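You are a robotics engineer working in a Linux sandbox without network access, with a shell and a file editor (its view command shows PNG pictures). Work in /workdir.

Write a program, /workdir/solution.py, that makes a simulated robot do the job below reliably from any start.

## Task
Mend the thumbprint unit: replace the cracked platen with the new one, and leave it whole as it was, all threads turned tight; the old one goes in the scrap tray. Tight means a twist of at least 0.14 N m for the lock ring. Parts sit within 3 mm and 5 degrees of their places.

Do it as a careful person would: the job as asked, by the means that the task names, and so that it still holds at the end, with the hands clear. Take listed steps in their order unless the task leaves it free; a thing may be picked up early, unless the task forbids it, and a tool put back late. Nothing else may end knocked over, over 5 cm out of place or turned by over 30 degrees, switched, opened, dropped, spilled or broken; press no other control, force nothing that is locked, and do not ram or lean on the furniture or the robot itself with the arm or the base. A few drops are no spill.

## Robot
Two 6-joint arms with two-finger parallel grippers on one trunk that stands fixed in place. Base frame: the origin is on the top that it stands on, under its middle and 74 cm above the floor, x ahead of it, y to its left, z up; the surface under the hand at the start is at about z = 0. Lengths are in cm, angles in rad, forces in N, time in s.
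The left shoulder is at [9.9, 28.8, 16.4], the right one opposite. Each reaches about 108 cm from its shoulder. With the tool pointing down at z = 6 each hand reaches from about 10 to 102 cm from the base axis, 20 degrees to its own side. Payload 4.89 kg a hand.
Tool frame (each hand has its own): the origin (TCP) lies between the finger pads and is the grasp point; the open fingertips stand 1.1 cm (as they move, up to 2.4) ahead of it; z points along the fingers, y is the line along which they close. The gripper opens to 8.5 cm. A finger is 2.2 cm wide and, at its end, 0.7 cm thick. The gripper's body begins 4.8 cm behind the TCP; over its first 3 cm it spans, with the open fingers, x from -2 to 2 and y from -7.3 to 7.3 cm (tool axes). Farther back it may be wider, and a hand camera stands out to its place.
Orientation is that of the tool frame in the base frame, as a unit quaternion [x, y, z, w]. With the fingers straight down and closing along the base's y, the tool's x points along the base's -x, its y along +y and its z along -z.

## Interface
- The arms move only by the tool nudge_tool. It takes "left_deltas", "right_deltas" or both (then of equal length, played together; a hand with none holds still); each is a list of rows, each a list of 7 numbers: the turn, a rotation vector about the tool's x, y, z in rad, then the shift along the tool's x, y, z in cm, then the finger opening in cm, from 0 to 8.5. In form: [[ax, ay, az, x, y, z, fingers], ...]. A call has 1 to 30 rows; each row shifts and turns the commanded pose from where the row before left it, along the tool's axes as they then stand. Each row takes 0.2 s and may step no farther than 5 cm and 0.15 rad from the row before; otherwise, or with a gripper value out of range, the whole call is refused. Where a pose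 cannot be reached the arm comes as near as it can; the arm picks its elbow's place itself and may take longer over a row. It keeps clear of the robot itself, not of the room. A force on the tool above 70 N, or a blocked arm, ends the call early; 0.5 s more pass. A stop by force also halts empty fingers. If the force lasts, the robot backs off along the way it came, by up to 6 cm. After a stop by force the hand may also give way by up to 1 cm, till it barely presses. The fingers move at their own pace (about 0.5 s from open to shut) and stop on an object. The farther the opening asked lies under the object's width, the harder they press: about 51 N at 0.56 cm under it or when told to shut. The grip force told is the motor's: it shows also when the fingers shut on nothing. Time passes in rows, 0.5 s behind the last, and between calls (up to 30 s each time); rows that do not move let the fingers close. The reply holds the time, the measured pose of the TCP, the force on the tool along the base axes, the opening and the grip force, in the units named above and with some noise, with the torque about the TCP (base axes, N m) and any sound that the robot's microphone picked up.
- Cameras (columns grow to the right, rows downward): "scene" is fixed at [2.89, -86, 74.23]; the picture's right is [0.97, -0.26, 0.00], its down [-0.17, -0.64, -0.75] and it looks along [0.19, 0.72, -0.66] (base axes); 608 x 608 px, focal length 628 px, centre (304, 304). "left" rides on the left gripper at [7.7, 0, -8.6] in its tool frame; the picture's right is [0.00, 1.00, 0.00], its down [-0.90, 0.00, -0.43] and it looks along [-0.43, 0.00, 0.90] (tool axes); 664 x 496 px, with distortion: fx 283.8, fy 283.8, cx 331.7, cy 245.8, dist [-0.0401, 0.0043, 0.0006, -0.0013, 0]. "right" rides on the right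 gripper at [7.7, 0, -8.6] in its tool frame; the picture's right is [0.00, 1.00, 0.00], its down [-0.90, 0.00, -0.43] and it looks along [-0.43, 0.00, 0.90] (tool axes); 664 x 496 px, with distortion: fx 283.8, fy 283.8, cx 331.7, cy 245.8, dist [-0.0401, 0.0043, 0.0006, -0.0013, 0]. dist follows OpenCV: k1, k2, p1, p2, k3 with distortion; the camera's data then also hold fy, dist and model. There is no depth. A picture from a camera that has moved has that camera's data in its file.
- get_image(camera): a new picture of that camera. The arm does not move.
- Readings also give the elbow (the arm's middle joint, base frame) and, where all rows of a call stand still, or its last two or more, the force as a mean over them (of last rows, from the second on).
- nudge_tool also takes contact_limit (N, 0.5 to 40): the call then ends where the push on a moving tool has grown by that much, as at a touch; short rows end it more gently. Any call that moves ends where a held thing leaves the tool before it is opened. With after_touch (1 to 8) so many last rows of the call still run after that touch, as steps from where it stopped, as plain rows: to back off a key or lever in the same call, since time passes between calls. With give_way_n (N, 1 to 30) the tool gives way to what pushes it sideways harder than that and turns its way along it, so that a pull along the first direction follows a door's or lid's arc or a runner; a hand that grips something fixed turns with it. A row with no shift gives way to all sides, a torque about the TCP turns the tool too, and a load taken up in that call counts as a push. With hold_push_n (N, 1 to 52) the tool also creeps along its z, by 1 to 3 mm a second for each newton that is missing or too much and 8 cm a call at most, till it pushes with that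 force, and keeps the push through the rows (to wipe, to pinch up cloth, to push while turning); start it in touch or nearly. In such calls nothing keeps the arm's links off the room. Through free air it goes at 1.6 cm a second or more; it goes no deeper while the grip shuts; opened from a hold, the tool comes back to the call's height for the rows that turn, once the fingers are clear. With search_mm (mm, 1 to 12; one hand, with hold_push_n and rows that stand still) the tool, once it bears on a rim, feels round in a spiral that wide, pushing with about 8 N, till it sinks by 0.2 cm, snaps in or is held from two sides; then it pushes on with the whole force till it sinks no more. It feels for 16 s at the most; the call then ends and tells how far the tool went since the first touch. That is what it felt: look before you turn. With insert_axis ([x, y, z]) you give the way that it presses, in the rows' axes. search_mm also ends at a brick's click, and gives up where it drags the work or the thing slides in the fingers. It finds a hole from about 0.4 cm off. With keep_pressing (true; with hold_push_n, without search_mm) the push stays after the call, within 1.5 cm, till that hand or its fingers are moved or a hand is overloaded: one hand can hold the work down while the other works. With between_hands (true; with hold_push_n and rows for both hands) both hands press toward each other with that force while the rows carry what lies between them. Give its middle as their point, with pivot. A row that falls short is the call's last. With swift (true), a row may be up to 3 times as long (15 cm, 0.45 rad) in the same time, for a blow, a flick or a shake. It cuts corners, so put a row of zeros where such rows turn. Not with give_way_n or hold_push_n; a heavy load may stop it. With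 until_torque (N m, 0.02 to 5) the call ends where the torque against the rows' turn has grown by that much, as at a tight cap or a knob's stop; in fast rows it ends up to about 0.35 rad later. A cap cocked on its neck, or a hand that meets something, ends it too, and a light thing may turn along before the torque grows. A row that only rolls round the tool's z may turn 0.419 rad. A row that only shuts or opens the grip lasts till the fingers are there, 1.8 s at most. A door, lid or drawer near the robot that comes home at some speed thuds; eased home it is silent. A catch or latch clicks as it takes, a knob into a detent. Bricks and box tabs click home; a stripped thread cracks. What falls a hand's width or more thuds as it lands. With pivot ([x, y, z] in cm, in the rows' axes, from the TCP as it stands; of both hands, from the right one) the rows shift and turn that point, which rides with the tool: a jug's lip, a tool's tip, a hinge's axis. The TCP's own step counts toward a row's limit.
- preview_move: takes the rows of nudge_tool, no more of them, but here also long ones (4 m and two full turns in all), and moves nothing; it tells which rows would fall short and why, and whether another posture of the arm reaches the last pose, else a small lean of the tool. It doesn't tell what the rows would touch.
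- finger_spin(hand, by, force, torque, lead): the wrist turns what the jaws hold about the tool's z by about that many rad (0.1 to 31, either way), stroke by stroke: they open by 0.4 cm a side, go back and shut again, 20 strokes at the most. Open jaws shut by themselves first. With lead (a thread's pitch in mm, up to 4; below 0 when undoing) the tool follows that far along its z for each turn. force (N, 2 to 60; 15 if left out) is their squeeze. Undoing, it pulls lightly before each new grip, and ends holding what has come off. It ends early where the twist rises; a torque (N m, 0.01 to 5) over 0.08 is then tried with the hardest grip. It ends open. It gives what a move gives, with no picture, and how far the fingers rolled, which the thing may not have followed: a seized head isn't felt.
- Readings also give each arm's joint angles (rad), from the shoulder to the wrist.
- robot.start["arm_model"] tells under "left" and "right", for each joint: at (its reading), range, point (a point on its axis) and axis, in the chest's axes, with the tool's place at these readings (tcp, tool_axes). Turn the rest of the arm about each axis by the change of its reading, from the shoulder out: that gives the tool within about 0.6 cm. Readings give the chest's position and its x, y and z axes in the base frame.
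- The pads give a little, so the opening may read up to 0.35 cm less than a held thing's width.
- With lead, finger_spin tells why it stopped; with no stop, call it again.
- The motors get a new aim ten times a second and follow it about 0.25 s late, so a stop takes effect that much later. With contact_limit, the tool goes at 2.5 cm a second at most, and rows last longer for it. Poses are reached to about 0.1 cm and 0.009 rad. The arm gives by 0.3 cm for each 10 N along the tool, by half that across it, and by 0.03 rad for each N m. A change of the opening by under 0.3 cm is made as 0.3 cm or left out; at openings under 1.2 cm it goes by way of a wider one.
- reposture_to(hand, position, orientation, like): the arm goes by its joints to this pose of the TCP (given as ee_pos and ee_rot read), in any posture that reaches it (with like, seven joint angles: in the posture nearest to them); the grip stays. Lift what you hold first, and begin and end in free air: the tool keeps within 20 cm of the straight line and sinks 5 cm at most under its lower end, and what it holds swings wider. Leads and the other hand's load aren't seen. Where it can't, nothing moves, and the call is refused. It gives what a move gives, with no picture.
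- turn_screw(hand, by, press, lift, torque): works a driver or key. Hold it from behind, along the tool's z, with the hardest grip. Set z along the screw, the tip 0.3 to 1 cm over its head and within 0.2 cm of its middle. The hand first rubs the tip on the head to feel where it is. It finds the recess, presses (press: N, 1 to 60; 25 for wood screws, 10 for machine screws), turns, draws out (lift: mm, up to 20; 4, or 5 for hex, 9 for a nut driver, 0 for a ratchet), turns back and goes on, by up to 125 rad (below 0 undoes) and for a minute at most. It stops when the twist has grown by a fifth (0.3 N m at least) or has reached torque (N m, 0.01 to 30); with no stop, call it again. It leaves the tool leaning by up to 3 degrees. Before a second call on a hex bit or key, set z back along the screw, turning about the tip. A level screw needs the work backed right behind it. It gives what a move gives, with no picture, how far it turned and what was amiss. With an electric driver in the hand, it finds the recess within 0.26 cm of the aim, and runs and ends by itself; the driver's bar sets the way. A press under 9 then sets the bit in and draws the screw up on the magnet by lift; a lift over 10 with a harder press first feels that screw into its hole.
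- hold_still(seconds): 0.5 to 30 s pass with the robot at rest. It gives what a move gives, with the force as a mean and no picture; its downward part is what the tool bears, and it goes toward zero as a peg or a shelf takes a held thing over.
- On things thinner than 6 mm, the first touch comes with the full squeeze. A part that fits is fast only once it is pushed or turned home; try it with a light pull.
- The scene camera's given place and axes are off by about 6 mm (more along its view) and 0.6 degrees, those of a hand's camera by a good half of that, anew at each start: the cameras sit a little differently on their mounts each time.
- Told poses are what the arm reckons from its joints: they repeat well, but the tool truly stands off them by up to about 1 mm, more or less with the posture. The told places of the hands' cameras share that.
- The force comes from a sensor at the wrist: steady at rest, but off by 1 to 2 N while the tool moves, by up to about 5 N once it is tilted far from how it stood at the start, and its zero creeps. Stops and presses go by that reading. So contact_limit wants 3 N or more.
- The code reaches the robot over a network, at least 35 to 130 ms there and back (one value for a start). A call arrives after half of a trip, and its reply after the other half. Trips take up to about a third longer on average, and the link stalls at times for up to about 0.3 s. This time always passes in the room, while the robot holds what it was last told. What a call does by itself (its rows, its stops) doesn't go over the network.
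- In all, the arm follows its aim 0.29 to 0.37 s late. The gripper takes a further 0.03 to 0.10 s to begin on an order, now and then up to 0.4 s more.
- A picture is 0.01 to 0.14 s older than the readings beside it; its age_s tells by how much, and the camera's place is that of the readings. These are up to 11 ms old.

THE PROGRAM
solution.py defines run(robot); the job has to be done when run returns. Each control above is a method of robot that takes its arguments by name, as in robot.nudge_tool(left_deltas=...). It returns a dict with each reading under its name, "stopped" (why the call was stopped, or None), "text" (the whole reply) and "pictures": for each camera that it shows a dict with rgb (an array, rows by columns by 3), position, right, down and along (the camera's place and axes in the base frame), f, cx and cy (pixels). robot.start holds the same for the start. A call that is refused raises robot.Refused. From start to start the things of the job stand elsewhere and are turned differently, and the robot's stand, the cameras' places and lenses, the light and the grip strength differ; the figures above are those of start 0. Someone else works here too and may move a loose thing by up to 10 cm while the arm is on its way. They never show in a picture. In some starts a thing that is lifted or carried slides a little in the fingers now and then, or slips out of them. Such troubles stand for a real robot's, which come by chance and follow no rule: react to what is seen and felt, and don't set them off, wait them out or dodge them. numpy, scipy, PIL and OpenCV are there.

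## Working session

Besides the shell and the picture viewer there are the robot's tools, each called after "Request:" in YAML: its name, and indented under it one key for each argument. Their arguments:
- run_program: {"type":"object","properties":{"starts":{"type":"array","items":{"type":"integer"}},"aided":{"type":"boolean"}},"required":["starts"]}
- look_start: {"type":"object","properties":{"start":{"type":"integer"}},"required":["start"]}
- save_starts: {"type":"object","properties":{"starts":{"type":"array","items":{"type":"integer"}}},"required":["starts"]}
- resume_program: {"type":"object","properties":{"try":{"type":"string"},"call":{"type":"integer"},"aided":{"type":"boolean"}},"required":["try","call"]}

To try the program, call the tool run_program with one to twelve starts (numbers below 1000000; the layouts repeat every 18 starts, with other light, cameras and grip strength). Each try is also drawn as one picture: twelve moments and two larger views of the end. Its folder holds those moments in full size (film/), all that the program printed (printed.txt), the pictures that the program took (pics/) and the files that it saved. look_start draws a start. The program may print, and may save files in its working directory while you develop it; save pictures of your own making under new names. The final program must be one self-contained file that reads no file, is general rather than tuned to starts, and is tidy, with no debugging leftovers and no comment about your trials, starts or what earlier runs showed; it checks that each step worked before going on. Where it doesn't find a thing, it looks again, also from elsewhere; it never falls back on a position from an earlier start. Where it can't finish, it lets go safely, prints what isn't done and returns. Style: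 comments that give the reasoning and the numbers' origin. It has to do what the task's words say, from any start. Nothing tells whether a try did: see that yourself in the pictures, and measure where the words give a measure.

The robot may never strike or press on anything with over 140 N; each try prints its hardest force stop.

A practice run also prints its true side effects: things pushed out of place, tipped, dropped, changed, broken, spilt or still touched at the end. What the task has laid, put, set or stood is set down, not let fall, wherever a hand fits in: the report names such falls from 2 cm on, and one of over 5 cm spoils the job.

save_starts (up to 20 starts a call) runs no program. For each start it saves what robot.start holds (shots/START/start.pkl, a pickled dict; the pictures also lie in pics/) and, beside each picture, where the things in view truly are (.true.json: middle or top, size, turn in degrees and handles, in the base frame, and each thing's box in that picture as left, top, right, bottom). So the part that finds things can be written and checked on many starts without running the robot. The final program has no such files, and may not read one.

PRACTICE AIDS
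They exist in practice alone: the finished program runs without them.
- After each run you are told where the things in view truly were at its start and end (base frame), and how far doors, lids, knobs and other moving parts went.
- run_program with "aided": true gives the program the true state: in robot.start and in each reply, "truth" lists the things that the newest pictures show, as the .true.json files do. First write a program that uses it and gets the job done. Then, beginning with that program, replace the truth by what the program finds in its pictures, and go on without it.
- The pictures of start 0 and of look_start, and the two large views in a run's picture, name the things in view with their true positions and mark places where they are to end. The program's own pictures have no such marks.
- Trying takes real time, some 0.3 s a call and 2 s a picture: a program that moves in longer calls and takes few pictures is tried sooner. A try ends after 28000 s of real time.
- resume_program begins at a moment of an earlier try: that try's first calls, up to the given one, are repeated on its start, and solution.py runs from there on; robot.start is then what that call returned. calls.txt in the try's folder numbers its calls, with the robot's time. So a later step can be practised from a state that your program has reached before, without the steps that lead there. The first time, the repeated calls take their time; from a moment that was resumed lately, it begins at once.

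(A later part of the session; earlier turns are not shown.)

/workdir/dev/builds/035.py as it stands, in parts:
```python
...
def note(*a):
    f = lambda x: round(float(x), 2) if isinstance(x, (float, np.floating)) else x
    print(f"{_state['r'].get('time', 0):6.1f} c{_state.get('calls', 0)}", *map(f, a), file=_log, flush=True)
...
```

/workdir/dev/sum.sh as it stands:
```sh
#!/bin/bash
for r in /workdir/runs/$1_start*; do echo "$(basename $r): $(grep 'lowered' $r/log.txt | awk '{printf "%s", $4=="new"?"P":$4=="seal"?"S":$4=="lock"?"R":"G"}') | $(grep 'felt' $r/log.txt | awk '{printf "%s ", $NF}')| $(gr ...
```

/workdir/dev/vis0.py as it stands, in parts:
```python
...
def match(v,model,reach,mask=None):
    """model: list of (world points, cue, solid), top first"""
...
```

```bash
cd /workdir && dev/sum.sh 035; echo; grep -v 'SHORT\|chose' runs/035_start141/log.txt | awk '/STEP put in the lock/{f=1} f' | sed 's/ tray[^ ]*$//; s/guid[^ ]* old[^ ]*//' | grep -v pressed | head -64 | cut -c1-170; echo; grep ' v[0-9]' runs/035_start139/log.txt | awk '{for(i=1;i<=NF;i++) if($i ~ /^tray/) {if($i!=p) print $1,$2,$3,$5,$6,$7,$8,$i; p=$i}}'; grep 'TROUBLE\|STEP\|SOUND' runs/035_start139/log.txt | head -12
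```

```text
035_start124: PSRG | 0.05 -0.01 -0.06 0.12 | -0.07 | 0.25 | pulls 14 | pop snap 
035_start136: PSRG | 0.0 -0.04 -0.07 0.09 | -0.08 | 0.25 | pulls 14 | pop snap 
035_start137: PSRRRRRRRRG | 0.0 -0.04 -0.08 0.07 | -0.09 | 0.25 | pulls 16 | pop snap 
035_start138: PSRG | 0.02 -0.02 -0.05 0.08 | -0.09 | 0.25 | pulls 14 | pop snap 
035_start139: PSRG | 0.04 -0.02 -0.06 0.09 | -0.07 | 0.25 | pulls 18 | pop thud, snap 
035_start140: PSRRG | 0.0 -0.04 -0.08 0.06 | -0.22 | 0.25 | pulls 16 | pop thud snap 
035_start141: PSRRRRRRRRRRRRRRRRRG | 0.01 -0.01 -0.06 0.08 | -0.07 | 0.25 | pulls 18 | pop snap 
035_start142: PSRRG | 0.0 -0.03 -0.1 0.08 | -0.07 | 0.25 | pulls 14 | pop snap 
035_start143: PSRG | 0.04 -0.01 -0.05 0.13 | -0.04 | 0.48 | pulls 14 | pop snap 
035_start144: PSRG | 0.02 -0.01 -0.09 0.08 | -0.33 | 0.25 | pulls 20 | pop snap pop snap 
035_start145: PSRRRRRG | 0.0 -0.06 -0.09 0.07 | -0.12 | 0.26 | pulls 14 | pop snap 
035_start146: PSRRRRG | 0.02 -0.04 -0.07 0.1 | -0.09 | 0.24 | pulls 14 | pop snap 

 494.4 c379 STEP put in the lock ring
 498.2 c384   v049 r [39.17 -1.88  6.84] 0.12 unit22.4,0.3,0.0/y-10 plat22.4,0.3,5.5 ring46.5,-6.7,0.0 
 498.2 c384 see lock ring [38.62 -1.5 ] 96.9 0.06 [0.03, 0.06]
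 498.2 c384 TROUBLE the lock ring is not where it was
 504.7 c390   v050 r [22.48  0.35 22.03] 0.91 unit22.4,0.3,0.0/y-10 plat22.4,0.3,5.5 seal22.3,0.3,7.3 ring46.5,-6.7,0.0 
 506.1 c393   v051 r [22.48  0.35 22.03] 0.91 unit22.4,0.3,0.0/y-10 plat22.4,0.3,5.5 seal22.3,0.3,7.3 ring46.5,-6.7,0.0 
 510.9 c398   v052 r [22.4   0.33 22.02] 2.4 unit22.4,0.3,0.0/y-10 plat22.4,0.3,5.5 seal22.3,0.3,7.3 ring46.5,-6.7,0.0 
 510.9 c398 find unit [22.45  0.32] 170.22 1.0
 520.3 c404   v053 r [39.22 -1.93 19.96] -1.68 unit22.4,0.3,0.0/y-10 plat22.4,0.3,5.5 seal22.3,0.3,7.3 ring46.5,-6.7,0.0 
 524.7 c409   v054 r [39.22 -1.92 19.94] -0.18 unit22.4,0.3,0.0/y-10 plat22.4,0.3,5.5 ring46.5,-6.7,0.0 
 529.3 c414   v055 r [39.22 -1.92 19.91] 1.42 unit22.4,0.3,0.0/y-10 plat22.4,0.3,5.5 seal22.3,0.3,7.3 ring46.5,-6.7,0.0 
 533.8 c419   v056 r [39.22 -1.9  20.05] 2.92 unit22.4,0.3,0.0/y-10 plat22.4,0.3,5.5 seal22.3,0.3,7.3 ring46.5,-6.7,0.0 
 544.0 c425   v057 r [47.53 -3.02 13.03] -1.83 unit22.4,0.3,0.0/y-10 plat22.4,0.3,5.5 ring46.5,-6.7,0.0 
 548.5 c430   v058 r [42.79 -5.46 12.98] -0.34 unit22.4,0.3,0.0/y-10 plat22.4,0.3,5.5 ring46.5,-6.7,0.0 
 553.1 c435   v059 r [45.24 -2.71 13.06] 1.27 unit22.4,0.3,0.0/y-10 plat22.4,0.3,5.5 ring46.5,-6.7,0.0 
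 557.5 c440   v060 r [50.22 -0.33 12.97] 2.77 unit22.4,0.3,0.0/y-10 plat22.4,0.3,5.5 ring46.5,-6.7,0.0 
 557.5 c440 measured lock ring [46.51 -6.74  1.88] [46.45 -6.75  0.02] 0.29 1.71
 572.7 c446   v061 r [46.47 -6.74  6.87] -1.16 unit22.4,0.3,0.0/y-10 plat22.4,0.3,5.5 ring46.5,-6.7,0.0 
 572.7 c446 see lock ring [46.44 -6.71] 97.19 1.83 [0.99]
 580.9 c451 closed lock ring 4.36 [ 0.1 -0.7  0.1]
 580.9 c452   v062 r [46.4  -6.71  3.15] -1.15 unit22.4,0.3,0.0/y-10 plat22.4,0.3,5.5 ring46.4,-6.7,0.0 
 580.9 c452 held lock ring [-0.    0.01  0.  ] -0.18
 584.5 c454 pull 0.01 [ 0.3 -0.3 -2.8]
 584.5 c454 pull 0.01 [ 0.3 -0.3 -2.8]
 592.5 c459   v063 r [22.41  0.41 13.44] -1.06 unit22.4,0.3,0.0/y-10 plat22.4,0.3,5.5 seal22.3,0.3,7.3 ring22.4,0.4,10.3 
 592.5 c459 held lock ring [ 0.  0. -0.] -0.18
 592.5 c459 see unit [22.41  0.33] 170.2 1.62 [0.85]
 592.5 c459 line [-0.02 -0.06 -1.21]
 597.7 c464   v064 r [22.4   0.33 12.3 ] -1.07 unit22.4,0.3,0.0/y-10 plat22.4,0.3,5.5 seal22.3,0.3,7.3 ring22.4,0.3,9.1 
 597.7 c464 held lock ring [-0.01  0.    0.  ] -0.18
 597.7 c464 see unit [22.41  0.34] 170.21 1.6 [0.83]
 597.7 c464 line [-0.04  0.03 -0.07]
 640.9 c501 lowered lock ring [0. 0. 0.] [22.31  0.38  6.32]
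 647.8 c507 lowered lock ring [0.07 0.   0.  ] [22.38  0.35  6.3 ]
 656.0 c514 lowered lock ring [0.04 0.06 0.  ] [22.31  0.44  6.31]
 664.1 c521 lowered lock ring [-0.04  0.06  0.  ] [22.27  0.39  6.33]
 674.5 c530 lowered lock ring [-0.07  0.    0.  ] [22.25  0.35  6.3 ]
 683.8 c538 lowered lock ring [-0.04 -0.06  0.  ] [22.35  0.34  6.28]
 691.9 c545 lowered lock ring [ 0.04 -0.06  0.  ] [22.39  0.29  6.3 ]
 702.3 c554 lowered lock ring [0.13 0.05 0.  ] [22.46  0.39  6.32]
 711.6 c562 lowered lock ring [0.07 0.12 0.  ] [22.39  0.44  6.31]
 718.6 c568 lowered lock ring [-0.02  0.14  0.  ] [22.31  0.44  6.28]
 725.5 c574 lowered lock ring [-0.11  0.09  0.  ] [22.25  0.4   6.31]
 734.8 c582 lowered lock ring [-0.14  0.    0.  ] [22.22  0.33  6.3 ]
 739.4 c586 lowered lock ring [-0.11 -0.09  0.  ] [22.27  0.25  6.33]
 745.2 c591 lowered lock ring [-0.02 -0.14  0.  ] [22.31  0.13  6.35]
 752.2 c597 lowered lock ring [ 0.07 -0.12  0.  ] [22.43  0.2   6.35]
 761.5 c605 lowered lock ring [ 0.13 -0.05  0.  ] [22.49  0.29  6.33]
 761.5 c605 TROUBLE the lock ring does not go in
 772.5 c613   v065 r [22.36  0.35 22.06] 0.91 unit22.4,0.3,0.0/y-10 plat22.5,0.3,5.5 seal22.4,0.3,7.3 ring22.4,0.4,18.9 
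 773.9 c616   v066 r [22.36  0.35 22.06] 0.91 unit22.4,0.3,0.0/y-10 plat22.5,0.3,5.5 seal22.4,0.3,7.3 ring22.4,0.4,18.9 
 778.7 c621   v067 r [22.37  0.37 21.91] 2.41 unit22.4,0.3,0.0/y-10 plat22.5,0.3,5.5 seal22.4,0.3,7.3 ring22.4,0.4,18.8 
 778.7 c621 find unit [22.41  0.33] 170.24 0.99
 784.2 c626   v068 r [39.08 -1.97  7.69] 2.41 unit22.4,0.3,0.0/y-10 plat22.5,0.3,5.5 seal22.4,0.3,7.3 ring39.1,-2.0,4.5 
 784.2 c626 held lock ring [0.04 0.   0.  ] -0.18
 790.1 c627 set lock ring [39.02 -1.94  0.02] 0.02
 803.6 c636   v069 r [39.04 -1.98 19.83] -1.68 unit22.4,0.3,0.0/y-10 plat22.5,0.3,5.5 seal22.4,0.3,7.3 ring39.0,-1.9,0.0 
 808.0 c641   v070 r [39.04 -1.99 20.06] -0.18 unit22.4,0.3,0.0/y-10 plat22.5,0.3,5.5 ring39.0,-1.9,0.0 
 812.6 c646   v071 r [39.04 -1.99 20.03] 1.42 unit22.4,0.3,0.0/y-10 plat22.5,0.3,5.5 seal22.4,0.3,7.3 ring39.0,-1.9,0.0 
 817.0 c651   v072 r [39.07 -1.92 20.1 ] 2.92 unit22.4,0.3,0.0/y-10 plat22.5,0.3,5.5 seal22.4,0.3,7.3 ring39.0,-1.9,0.0 
 826.7 c657   v073 r [39.24  2.   12.81] -1.67 unit22.4,0.3,0.0/y-10 plat22.5,0.3,5.5 seal22.4,0.3,7.3 ring39.0,-1.9,0.0 
 831.2 c662   v074 r [34.83 -1.21 13.03] -0.17 unit22.4,0.3,0.0/y-10 plat22.5,0.3,5.5 seal22.4,0.3,7.3 ring39.0,-1.9,0.0 
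 835.8 c667   v075 r [38.2  -5.88 13.07] 1.42 unit22.4,0.3,0.0/y-10 plat22.5,0.3,5.5 seal22.4,0.3,7.3 ring39.0,-1.9,0.0 
 840.2 c672   v076 r [42.68 -2.84 12.98] 2.93 unit22.4,0.3,0.0/y-10 plat22.5,0.3,5.5 ring39.0,-1.9,0.0 

9.1 c5 v000 [ 32.05 -16.05 33.95] tray32.0,24.0,0.0
238.1 c180 v029 [20.67 3.05 21.97] 0.97 tray32.0,26.9,0.0
   0.0 c0 STEP find the things
  21.9 c13 STEP measure the unit
  62.1 c57 STEP take off the finger guide
  74.8 c68    SOUND heard pop [-1.8, -0.7, 0.6] [-0.2, 0.3, -0.3]
  93.9 c77 STEP undo the lock ring
 206.5 c155 STEP take the cracked platen out
 224.6 c173    SOUND heard thud, thud [-0.9, 0.6, -0.4] [-0.5, 0.7, 0.3]
 229.7 c173 TROUBLE the seal with the cracked platen slipped out of the fingers
 378.8 c279 STEP lay the cracked platen in the tray
 423.9 c311 STEP set the seal aside
 423.9 c311 STEP put in the new platen
 500.3 c375 STEP put in the seal
```

```bash
cd /workdir && python3 - <<'E'
import glob,re
import numpy as np
rows=[]
for f in sorted(glob.glob('runs/03[1-5]_start*/log.txt')):
    zs=[];fs=[];fin=None;strokes=0;on=False
    for l in open(f):
        if 'STEP put in the lock' in l: on=True
        if 'STEP put in the finger' in l: on=False
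        if not on: continue
        m=re.search(r'pressed \[([^\]]*)\] \[([^\]]*)\]',l)
        if m: w=[float(x) for x in m[2].split()]
        m=re.search(r'lowered lock ring \[([^\]]*)\] \[([^\]]*)\]',l)
        if m: zs.append(f"{float(m[2].split()[2]):.2f}({w[2]:.0f})"); strokes=0
        if 'closed lock' in l: strokes+=1
        if ' twist ' in l: fin=l.split()[-1]
    if zs and '034_start124' not in f: rows.append((zs[-1],f[5:-8],fin,strokes,' '.join(zs[:9]),len(zs)))
for r in sorted(rows): print(*r[1:])
E
```

```text
035_start124 5.55 4 5.98(4) 1
034_start131 5.52 4 8.06(5) 8.08(5) 8.09(5) 8.07(4) 6.27(5) 5.99(7) 6
031_start4 5.55 4 6.00(7) 1
032_start3 5.55 4 6.01(4) 1
033_start118 5.51 4 8.04(6) 6.27(5) 6.27(6) 6.30(5) 6.29(5) 6.01(4) 6
033_start116 5.57 4 6.27(5) 6.31(5) 6.29(4) 6.27(5) 6.28(4) 6.01(5) 6
034_start126 5.51 4 6.01(6) 1
032_start103 5.57 4 6.02(4) 1
032_start108 5.59 4 6.02(4) 1
033_start123 5.58 4 6.02(4) 1
034_start130 5.53 4 6.02(4) 1
035_start138 5.62 4 6.02(4) 1
035_start139 5.62 4 6.02(5) 1
035_start142 5.57 4 6.31(4) 6.02(5) 2
032_start105 5.55 4 6.03(5) 1
032_start106 5.59 4 6.03(5) 1
033_start119 5.59 4 6.03(5) 1
035_start136 5.56 4 6.03(5) 1
035_start144 5.61 4 6.03(5) 1
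031_start1 5.6 4 6.03(6) 1
033_start113 5.57 4 8.09(7) 8.10(5) 8.07(4) 8.12(4) 8.08(4) 8.07(5) 8.07(6) 6.03(7) 8
033_start117 5.58 4 8.04(7) 8.06(4) 8.07(4) 8.08(6) 8.06(7) 6.03(7) 6
034_start135 5.58 4 6.29(4) 6.29(6) 6.04(4) 3
035_start146 5.55 4 6.31(4) 6.32(4) 6.31(5) 6.04(4) 4
031_start6 5.56 4 6.30(4) 6.04(5) 2
032_start109 5.57 4 6.04(5) 1
035_start140 5.6 4 6.32(4) 6.04(5) 2
031_start9 5.57 4 6.04(6) 1
034_start133 5.51 4 6.27(5) 6.31(4) 6.29(7) 6.29(5) 6.30(4) 6.04(6) 6
034_start134 5.53 4 6.29(5) 6.27(5) 6.31(5) 6.04(6) 4
033_start115 5.58 4 6.30(4) 6.05(4) 2
035_start141 5.62 4 6.32(4) 6.30(6) 6.31(4) 6.33(4) 6.30(6) 6.28(5) 6.30(6) 6.32(7) 6.31(4) 17
035_start143 5.6 4 6.05(4) 1
034_start129 5.59 4 6.05(5) 1
031_start0 5.56 4 8.13(5) 8.13(4) 8.12(4) 8.11(5) 6.05(6) 5
032_start107 5.58 4 6.05(6) 1
032_start111 5.62 4 8.12(6) 8.09(7) 8.13(7) 8.11(6) 8.10(4) 6.05(6) 6
033_start122 5.59 4 6.30(4) 6.30(5) 6.33(4) 6.31(4) 6.29(4) 6.30(4) 6.05(7) 7
033_start112 5.57 4 6.06(4) 1
033_start120 5.63 4 6.06(4) 1
034_start127 5.58 4 6.06(4) 1
032_start110 5.59 4 8.08(4) 8.11(5) 8.10(4) 8.11(4) 6.32(8) 6.31(4) 6.06(5) 7
034_start128 5.56 4 6.06(6) 1
035_start137 5.55 4 8.11(5) 8.13(5) 8.10(5) 6.30(5) 6.32(5) 6.31(5) 6.30(4) 6.06(6) 8
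031_start10 5.62 4 6.07(4) 1
032_start102 5.58 4 6.07(4) 1
032_start101 5.61 4 6.07(5) 1
032_start104 5.6 4 8.08(4) 8.08(4) 6.27(4) 6.30(4) 6.08(5) 5
031_start11 5.57 4 8.12(4) 6.08(6) 2
035_start145 5.54 4 8.11(4) 8.08(6) 8.09(7) 6.31(4) 6.08(6) 5
031_start3 None 0 8.00(5) 7.99(4) 8.02(6) 6.32(4) 4
```

```bash
cd /workdir && grep 'twist\|closed lock' runs/035_start143/log.txt | tail -14; echo; for r in runs/035_start1{24,36,37,38,39}; do grep 'twist' $r/log.txt | tail -9 | awk '{printf "%s:%s  ", $4,$5}'; echo; done; grep -h -A8 ' felt ' runs/035_start*/log.txt | grep ' see ' | grep -v 'see unit' | sed 's/.* see //; s/\[.*\] \(-\?[0-9.]*\) \([0-9.]*\) \[.*/\2/' | sort | awk '{k=$1 $2; if(!(k in s)){s[k]=1; print}}' | head -40 | tr '\n' ';'
```

```text
 631.3 c515 twist 0.26 0.05 [-4.2 -1.7  0.2] 5.72
 634.3 c517 twist 0.23 0.05 [-2.5  1.7 -0.2] 5.71
 652.6 c531 closed lock ring 4.28 [0.3 1.2 0.1]
 679.0 c552 twist 0.26 0.11 [ 0.  -0.1  2.3] 5.61
 680.3 c553 twist 0.14 0.19 [0.5 0.7 1.9] 5.61
 684.7 c557 twist 0.04 0.22 [-0.8 -1.3  9.6] 5.6
 685.8 c558 twist 0.02 0.23 [-0.9 -1.3  9.8] 5.6
 686.8 c559 twist 0.02 0.23 [-1.2 -1.5 10.2] 5.6
 687.9 c560 twist 0.02 0.24 [-0.8 -1.3 10.7] 5.6
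 689.0 c561 twist 0.02 0.24 [-0.7 -1.6 10.8] 5.6
 690.1 c562 twist 0.02 0.24 [-0.9 -1.6 10.5] 5.6
 691.2 c563 twist 0.02 0.24 [-0.7 -1.4 10.5] 5.6
 692.3 c564 twist 0.02 0.24 [-0.6 -1.9 11.3] 5.6
 693.4 c565 twist 0.02 0.48 [ 0.  -2.1 10.4] 5.6

0.22:0.05  0.22:0.07  0.2:0.05  0.23:0.12  0.13:0.2  0.03:0.2  0.03:0.21  0.02:0.21  0.02:0.25  
0.23:0.06  0.21:0.08  0.18:0.16  0.08:0.2  0.03:0.21  0.02:0.21  0.02:0.22  0.02:0.24  0.02:0.25  
0.23:0.05  0.22:0.05  0.27:0.05  0.22:0.15  0.09:0.21  0.02:0.22  0.02:0.23  0.02:0.25  
0.22:0.06  0.25:0.05  0.25:0.06  0.25:0.14  0.1:0.19  0.04:0.22  0.02:0.23  0.02:0.24  0.02:0.25  
0.26:0.05  0.22:0.18  0.05:0.2  0.03:0.21  0.02:0.23  0.02:0.23  0.02:0.25  
finger guide 1.56;lock ring 0.06;new platen 1.57;seal 1.15;seal 1.17;seal 1.18;seal 1.19;seal 1.2;seal 1.21;seal 1.22;seal 1.23;seal 1.26;seal 1.27;seal 1.56;seal 1.57;seal 1.58;seal 1.61;seal 1.62;seal 1.63;seal 1.64;
```

```bash
cd /workdir && for r in runs/03[3-5]_start*; do grep 'twist' $r/log.txt | awk '$5>0.17' | tail -9 | awk '{printf "%s ", $5*100}'; echo; done | awk NF | sort | paste - - - | column -t -s $'\t'
```

```text
bash: column: command not found
```

```bash
cd /workdir && for r in runs/03[3-5]_start*; do grep 'twist' $r/log.txt | awk '$5>0.17' | tail -9 | awk '{printf "%s ", $5*100}'; echo; done | awk NF | sort | paste -d'|' - - -
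```

```text
18 19 21 22 23 25 |18 20 21 23 23 25 |18 21 21 25 
19 20 21 23 25 |19 21 21 23 24 25 |19 21 23 23 24 24 25 
19 22 23 23 25 |19 22 23 24 25 |19 22 23 24 25 
20 20 20 23 24 24 25 |20 20 21 21 23 24 26 |20 20 21 21 25 
20 21 21 22 24 25 |20 21 23 23 25 |20 21 24 22 26 
20 22 24 |21 20 22 23 26 |21 22 23 22 24 23 23 23 26 
21 22 23 23 25 |21 22 23 25 |21 22 24 26 
21 23 23 25 |21 23 24 |21 23 25 
21 23 26 |22 22 23 24 24 25 |22 22 23 25 
22 23 23 24 24 24 24 24 48 |22 23 23 25 |23 24 24 24 25 
23 24 25 ||
```

```bash
cd /workdir && cat > dev/strip.py <<'E'
"""The sources without their note() lines."""
import glob, re
text = ''.join(open(f).read() for f in sorted(glob.glob('/workdir/dev/src/*.py')))
text = ''.join(l for l in text.splitlines(True) if not re.match(r'\s*(if [^:]*: )?note\(', l))
assert 'note(' not in text
print(text, end='')
E
python3 dev/strip.py > /tmp/final.py; wc -l /tmp/final.py; awk 'length>120{print FILENAME": "FNR": "length}' dev/src/*.py | wc -l; awk 'length>120{print FILENAME": "FNR": "$0}' dev/src/*.py | cut -c9-; python3 -m pyflakes /tmp/final.py 2>&1 | head
```

```text
1490 /tmp/final.py
33
b_geo.py: 94:         self.name, self.shapes, self.colour, self.period, self.grip, self.seat = name, shapes, colour, period, grip, seat
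b_geo.py: 104: UNIT = Thing('unit', [Shape(block(8.04, 8.04, 1.33, 5.04, 0.46), BLUE, True), Shape(block(13, 12, 0, 1.47, 0.3), DARK, True)],
b_geo.py: 108: GUIDE = Thing('finger guide', [rim(2.73, 3.85), Shape(block(5.5, 5.5, 0, 3.85), DARK, True), Shape(block(4.92, 4.92, 0, 0), None, False)],
b_geo.py: 117: NEW = Thing('new platen', [*platen_shapes(GREEN), rim(2.78, 1.8)], lambda green, blue, light: (green > 0.33) & (blue < -0.13), grip=1.6, seat=5.5)
b_geo.py: 218:     return sorted(shapes, key=lambda shape: (round(max(shape.points[:, 2].min() - eye, eye - shape.points[:, 2].max(), 0), 3),
b_geo.py: 277:                 steps = np.einsum('spac,pa->spc', lookup(slopes, view.project(moved(pose, points) + shifts[:, None])), -normals)
b_geo.py: 335:     found = cv2.morphologyEx((thing.colour(*view.tints) & (mask == 0)).astype(np.uint8), cv2.MORPH_OPEN, np.ones((2, 2)))
b_geo.py: 376:         if share > 0.45 and likeness(view, thing, pose, mask) > 0.25 and view.bare_table()[around].sum() > 0.2 * around.sum():
b_geo.py: 386:     support = [sum(share for share, other in found if np.linalg.norm((other - pose)[:3, 3]) < 2) + 0.1 * own for own, pose in found]
b_geo.py: 407:             if np.linalg.norm(ends[0] - ends[1]) < 1.2 and -1 < ends[0, 2] < 12 and 0.25 < sizes.min() and sizes.max() < 1.5:
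b_geo.py: 427:         pose, share = fit(views, masks, thing.shapes, guess, (0.5, 0.5, 0.5, 0.2, 0.2, 0.2), pose_of(moved(guess, middle)),
b_geo.py: 460:         doubt = 0.05 * (one is not stayed) + aside + 0.4 * max(shift[2], 0) + 0.3 * lean_of(np.linalg.inv(pose) @ one[0])
c_hand.py: 74:                 yield 6 * stops + 2 * abs(pitch) + 10 * abs(frame[2, 1]), shifted(tool, max(0, floor + 0.12 - corner) * Z)
c_hand.py: 146:         return np.c_[np.r_[centres, [joint, joint + 12.7 * self.outward * across]], [1.1, 1.1, 2.3, 2.3, 4.5, 4.5, 3.5, 5.5, 5.5, 6]]
c_hand.py: 152:         return shifted(tool, place - np.r_[moved(load, self.held.middle)[:2], moved(load, self.held.points)[:, 2].min()])
c_hand.py: 161:         count = int(max(np.linalg.norm(way) / step, (abs(last - first) + np.linalg.norm(tilts[1] - tilts[0])) / 0.14)) + 1
c_hand.py: 201:                 stopped = self.play(self.rows(self.path(self.pose, target, min(step, 2.0) if self.held else step)) + [STILL])
d_bench.py: 32:         return np.concatenate([self.fixed] + [moved(pose, thing.tops) for thing, pose in self.at.items() if thing is not but])
d_bench.py: 69:                     ways.append((cost + 0.5, [first, *(shifted(end, place - end[:3, 3]) for end in (first, last)), last]))
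d_bench.py: 96:         for count, (x, y, turn) in enumerate([(32, 16, 0), (20, 16, 0), (16, 12, 1.2), (26, 30, 0), (18, 14, -1.2), (42, 18, 0)]):
d_bench.py: 126:         behind = np.where((np.abs(offsets[..., 1]) < 7) & (offsets[..., 0] < 20), offsets[..., 0], 0).max(axis=1, initial=0)
d_bench.py: 150:         views = [self.look_at(hand, pose[:3, 3], turn, height) for height, sides in ((13, SIDES), (19, SIDES[::-1])) for turn in sides]
d_bench.py: 173:                       if min(apart(arm.base, place) for arm in self.hands) > 8.5 and (place[2] < 5 or apart(place, unit) < 10)]
d_bench.py: 175:             places = sorted(places, key=lambda place: np.any((apart(columns, place) < 1.5) & (columns[:, 2] > place[2])))[:3]
e_handling.py: 28:         squared = pose_of(moved(hand.grasp, thing.grip * Z) * [1, 0, 1], (np.pi - hand.tilt) * Y) @ pose_of(-thing.grip * Z)
e_handling.py: 40:         return thing in self.at and thing not in self.unsure and self.at[thing][2, 3] < 0.3 and lean_of(self.at[thing]) < 0.1
e_handling.py: 68:         options = [(cost + 8 * sum(np.abs(tool - other).max() < 0.6 for other in self.failed), tool) for cost, tool in grips(thing, pose)]
e_handling.py: 131:         cost = 8 - np.minimum(room, 8) + 0.2 * apart(cells, self.at[UNIT][:3, 3]) + 0.1 * np.maximum(0, -hand.outward * cells[..., 1])
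f_job.py: 7: # push: the force to bring it there (the seal rubs with 14 N).  tips: the opening at which the fingertips stand on its top.
f_job.py: 9: FITS = {NEW: Fit(6.3, 5.9, 4, 0.6), SEAL: Fit(8.7, 8.1, 24, 2.6), RING: Fit(8.7, 6.2, 4, 3.0), GUIDE: Fit(8.7, 5.8, 5, 3.6)}
f_job.py: 121:         options = [(10 * bool(thing.period and turn), hand.holding(unit[:3, 3] + thing.seat * Z, heading + turn, -hand.tilt))
f_job.py: 156:         """Feel a part's top with the fingertips, whose height tells whether it is in its place; press a push fit home."""
f_job.py: 236:                 if hand.held and hand.feel(-(hand.lowest + 1) * Z, 4):  # with no free spot in reach, wherever it comes to rest
python3.13: No module named pyflakes
```

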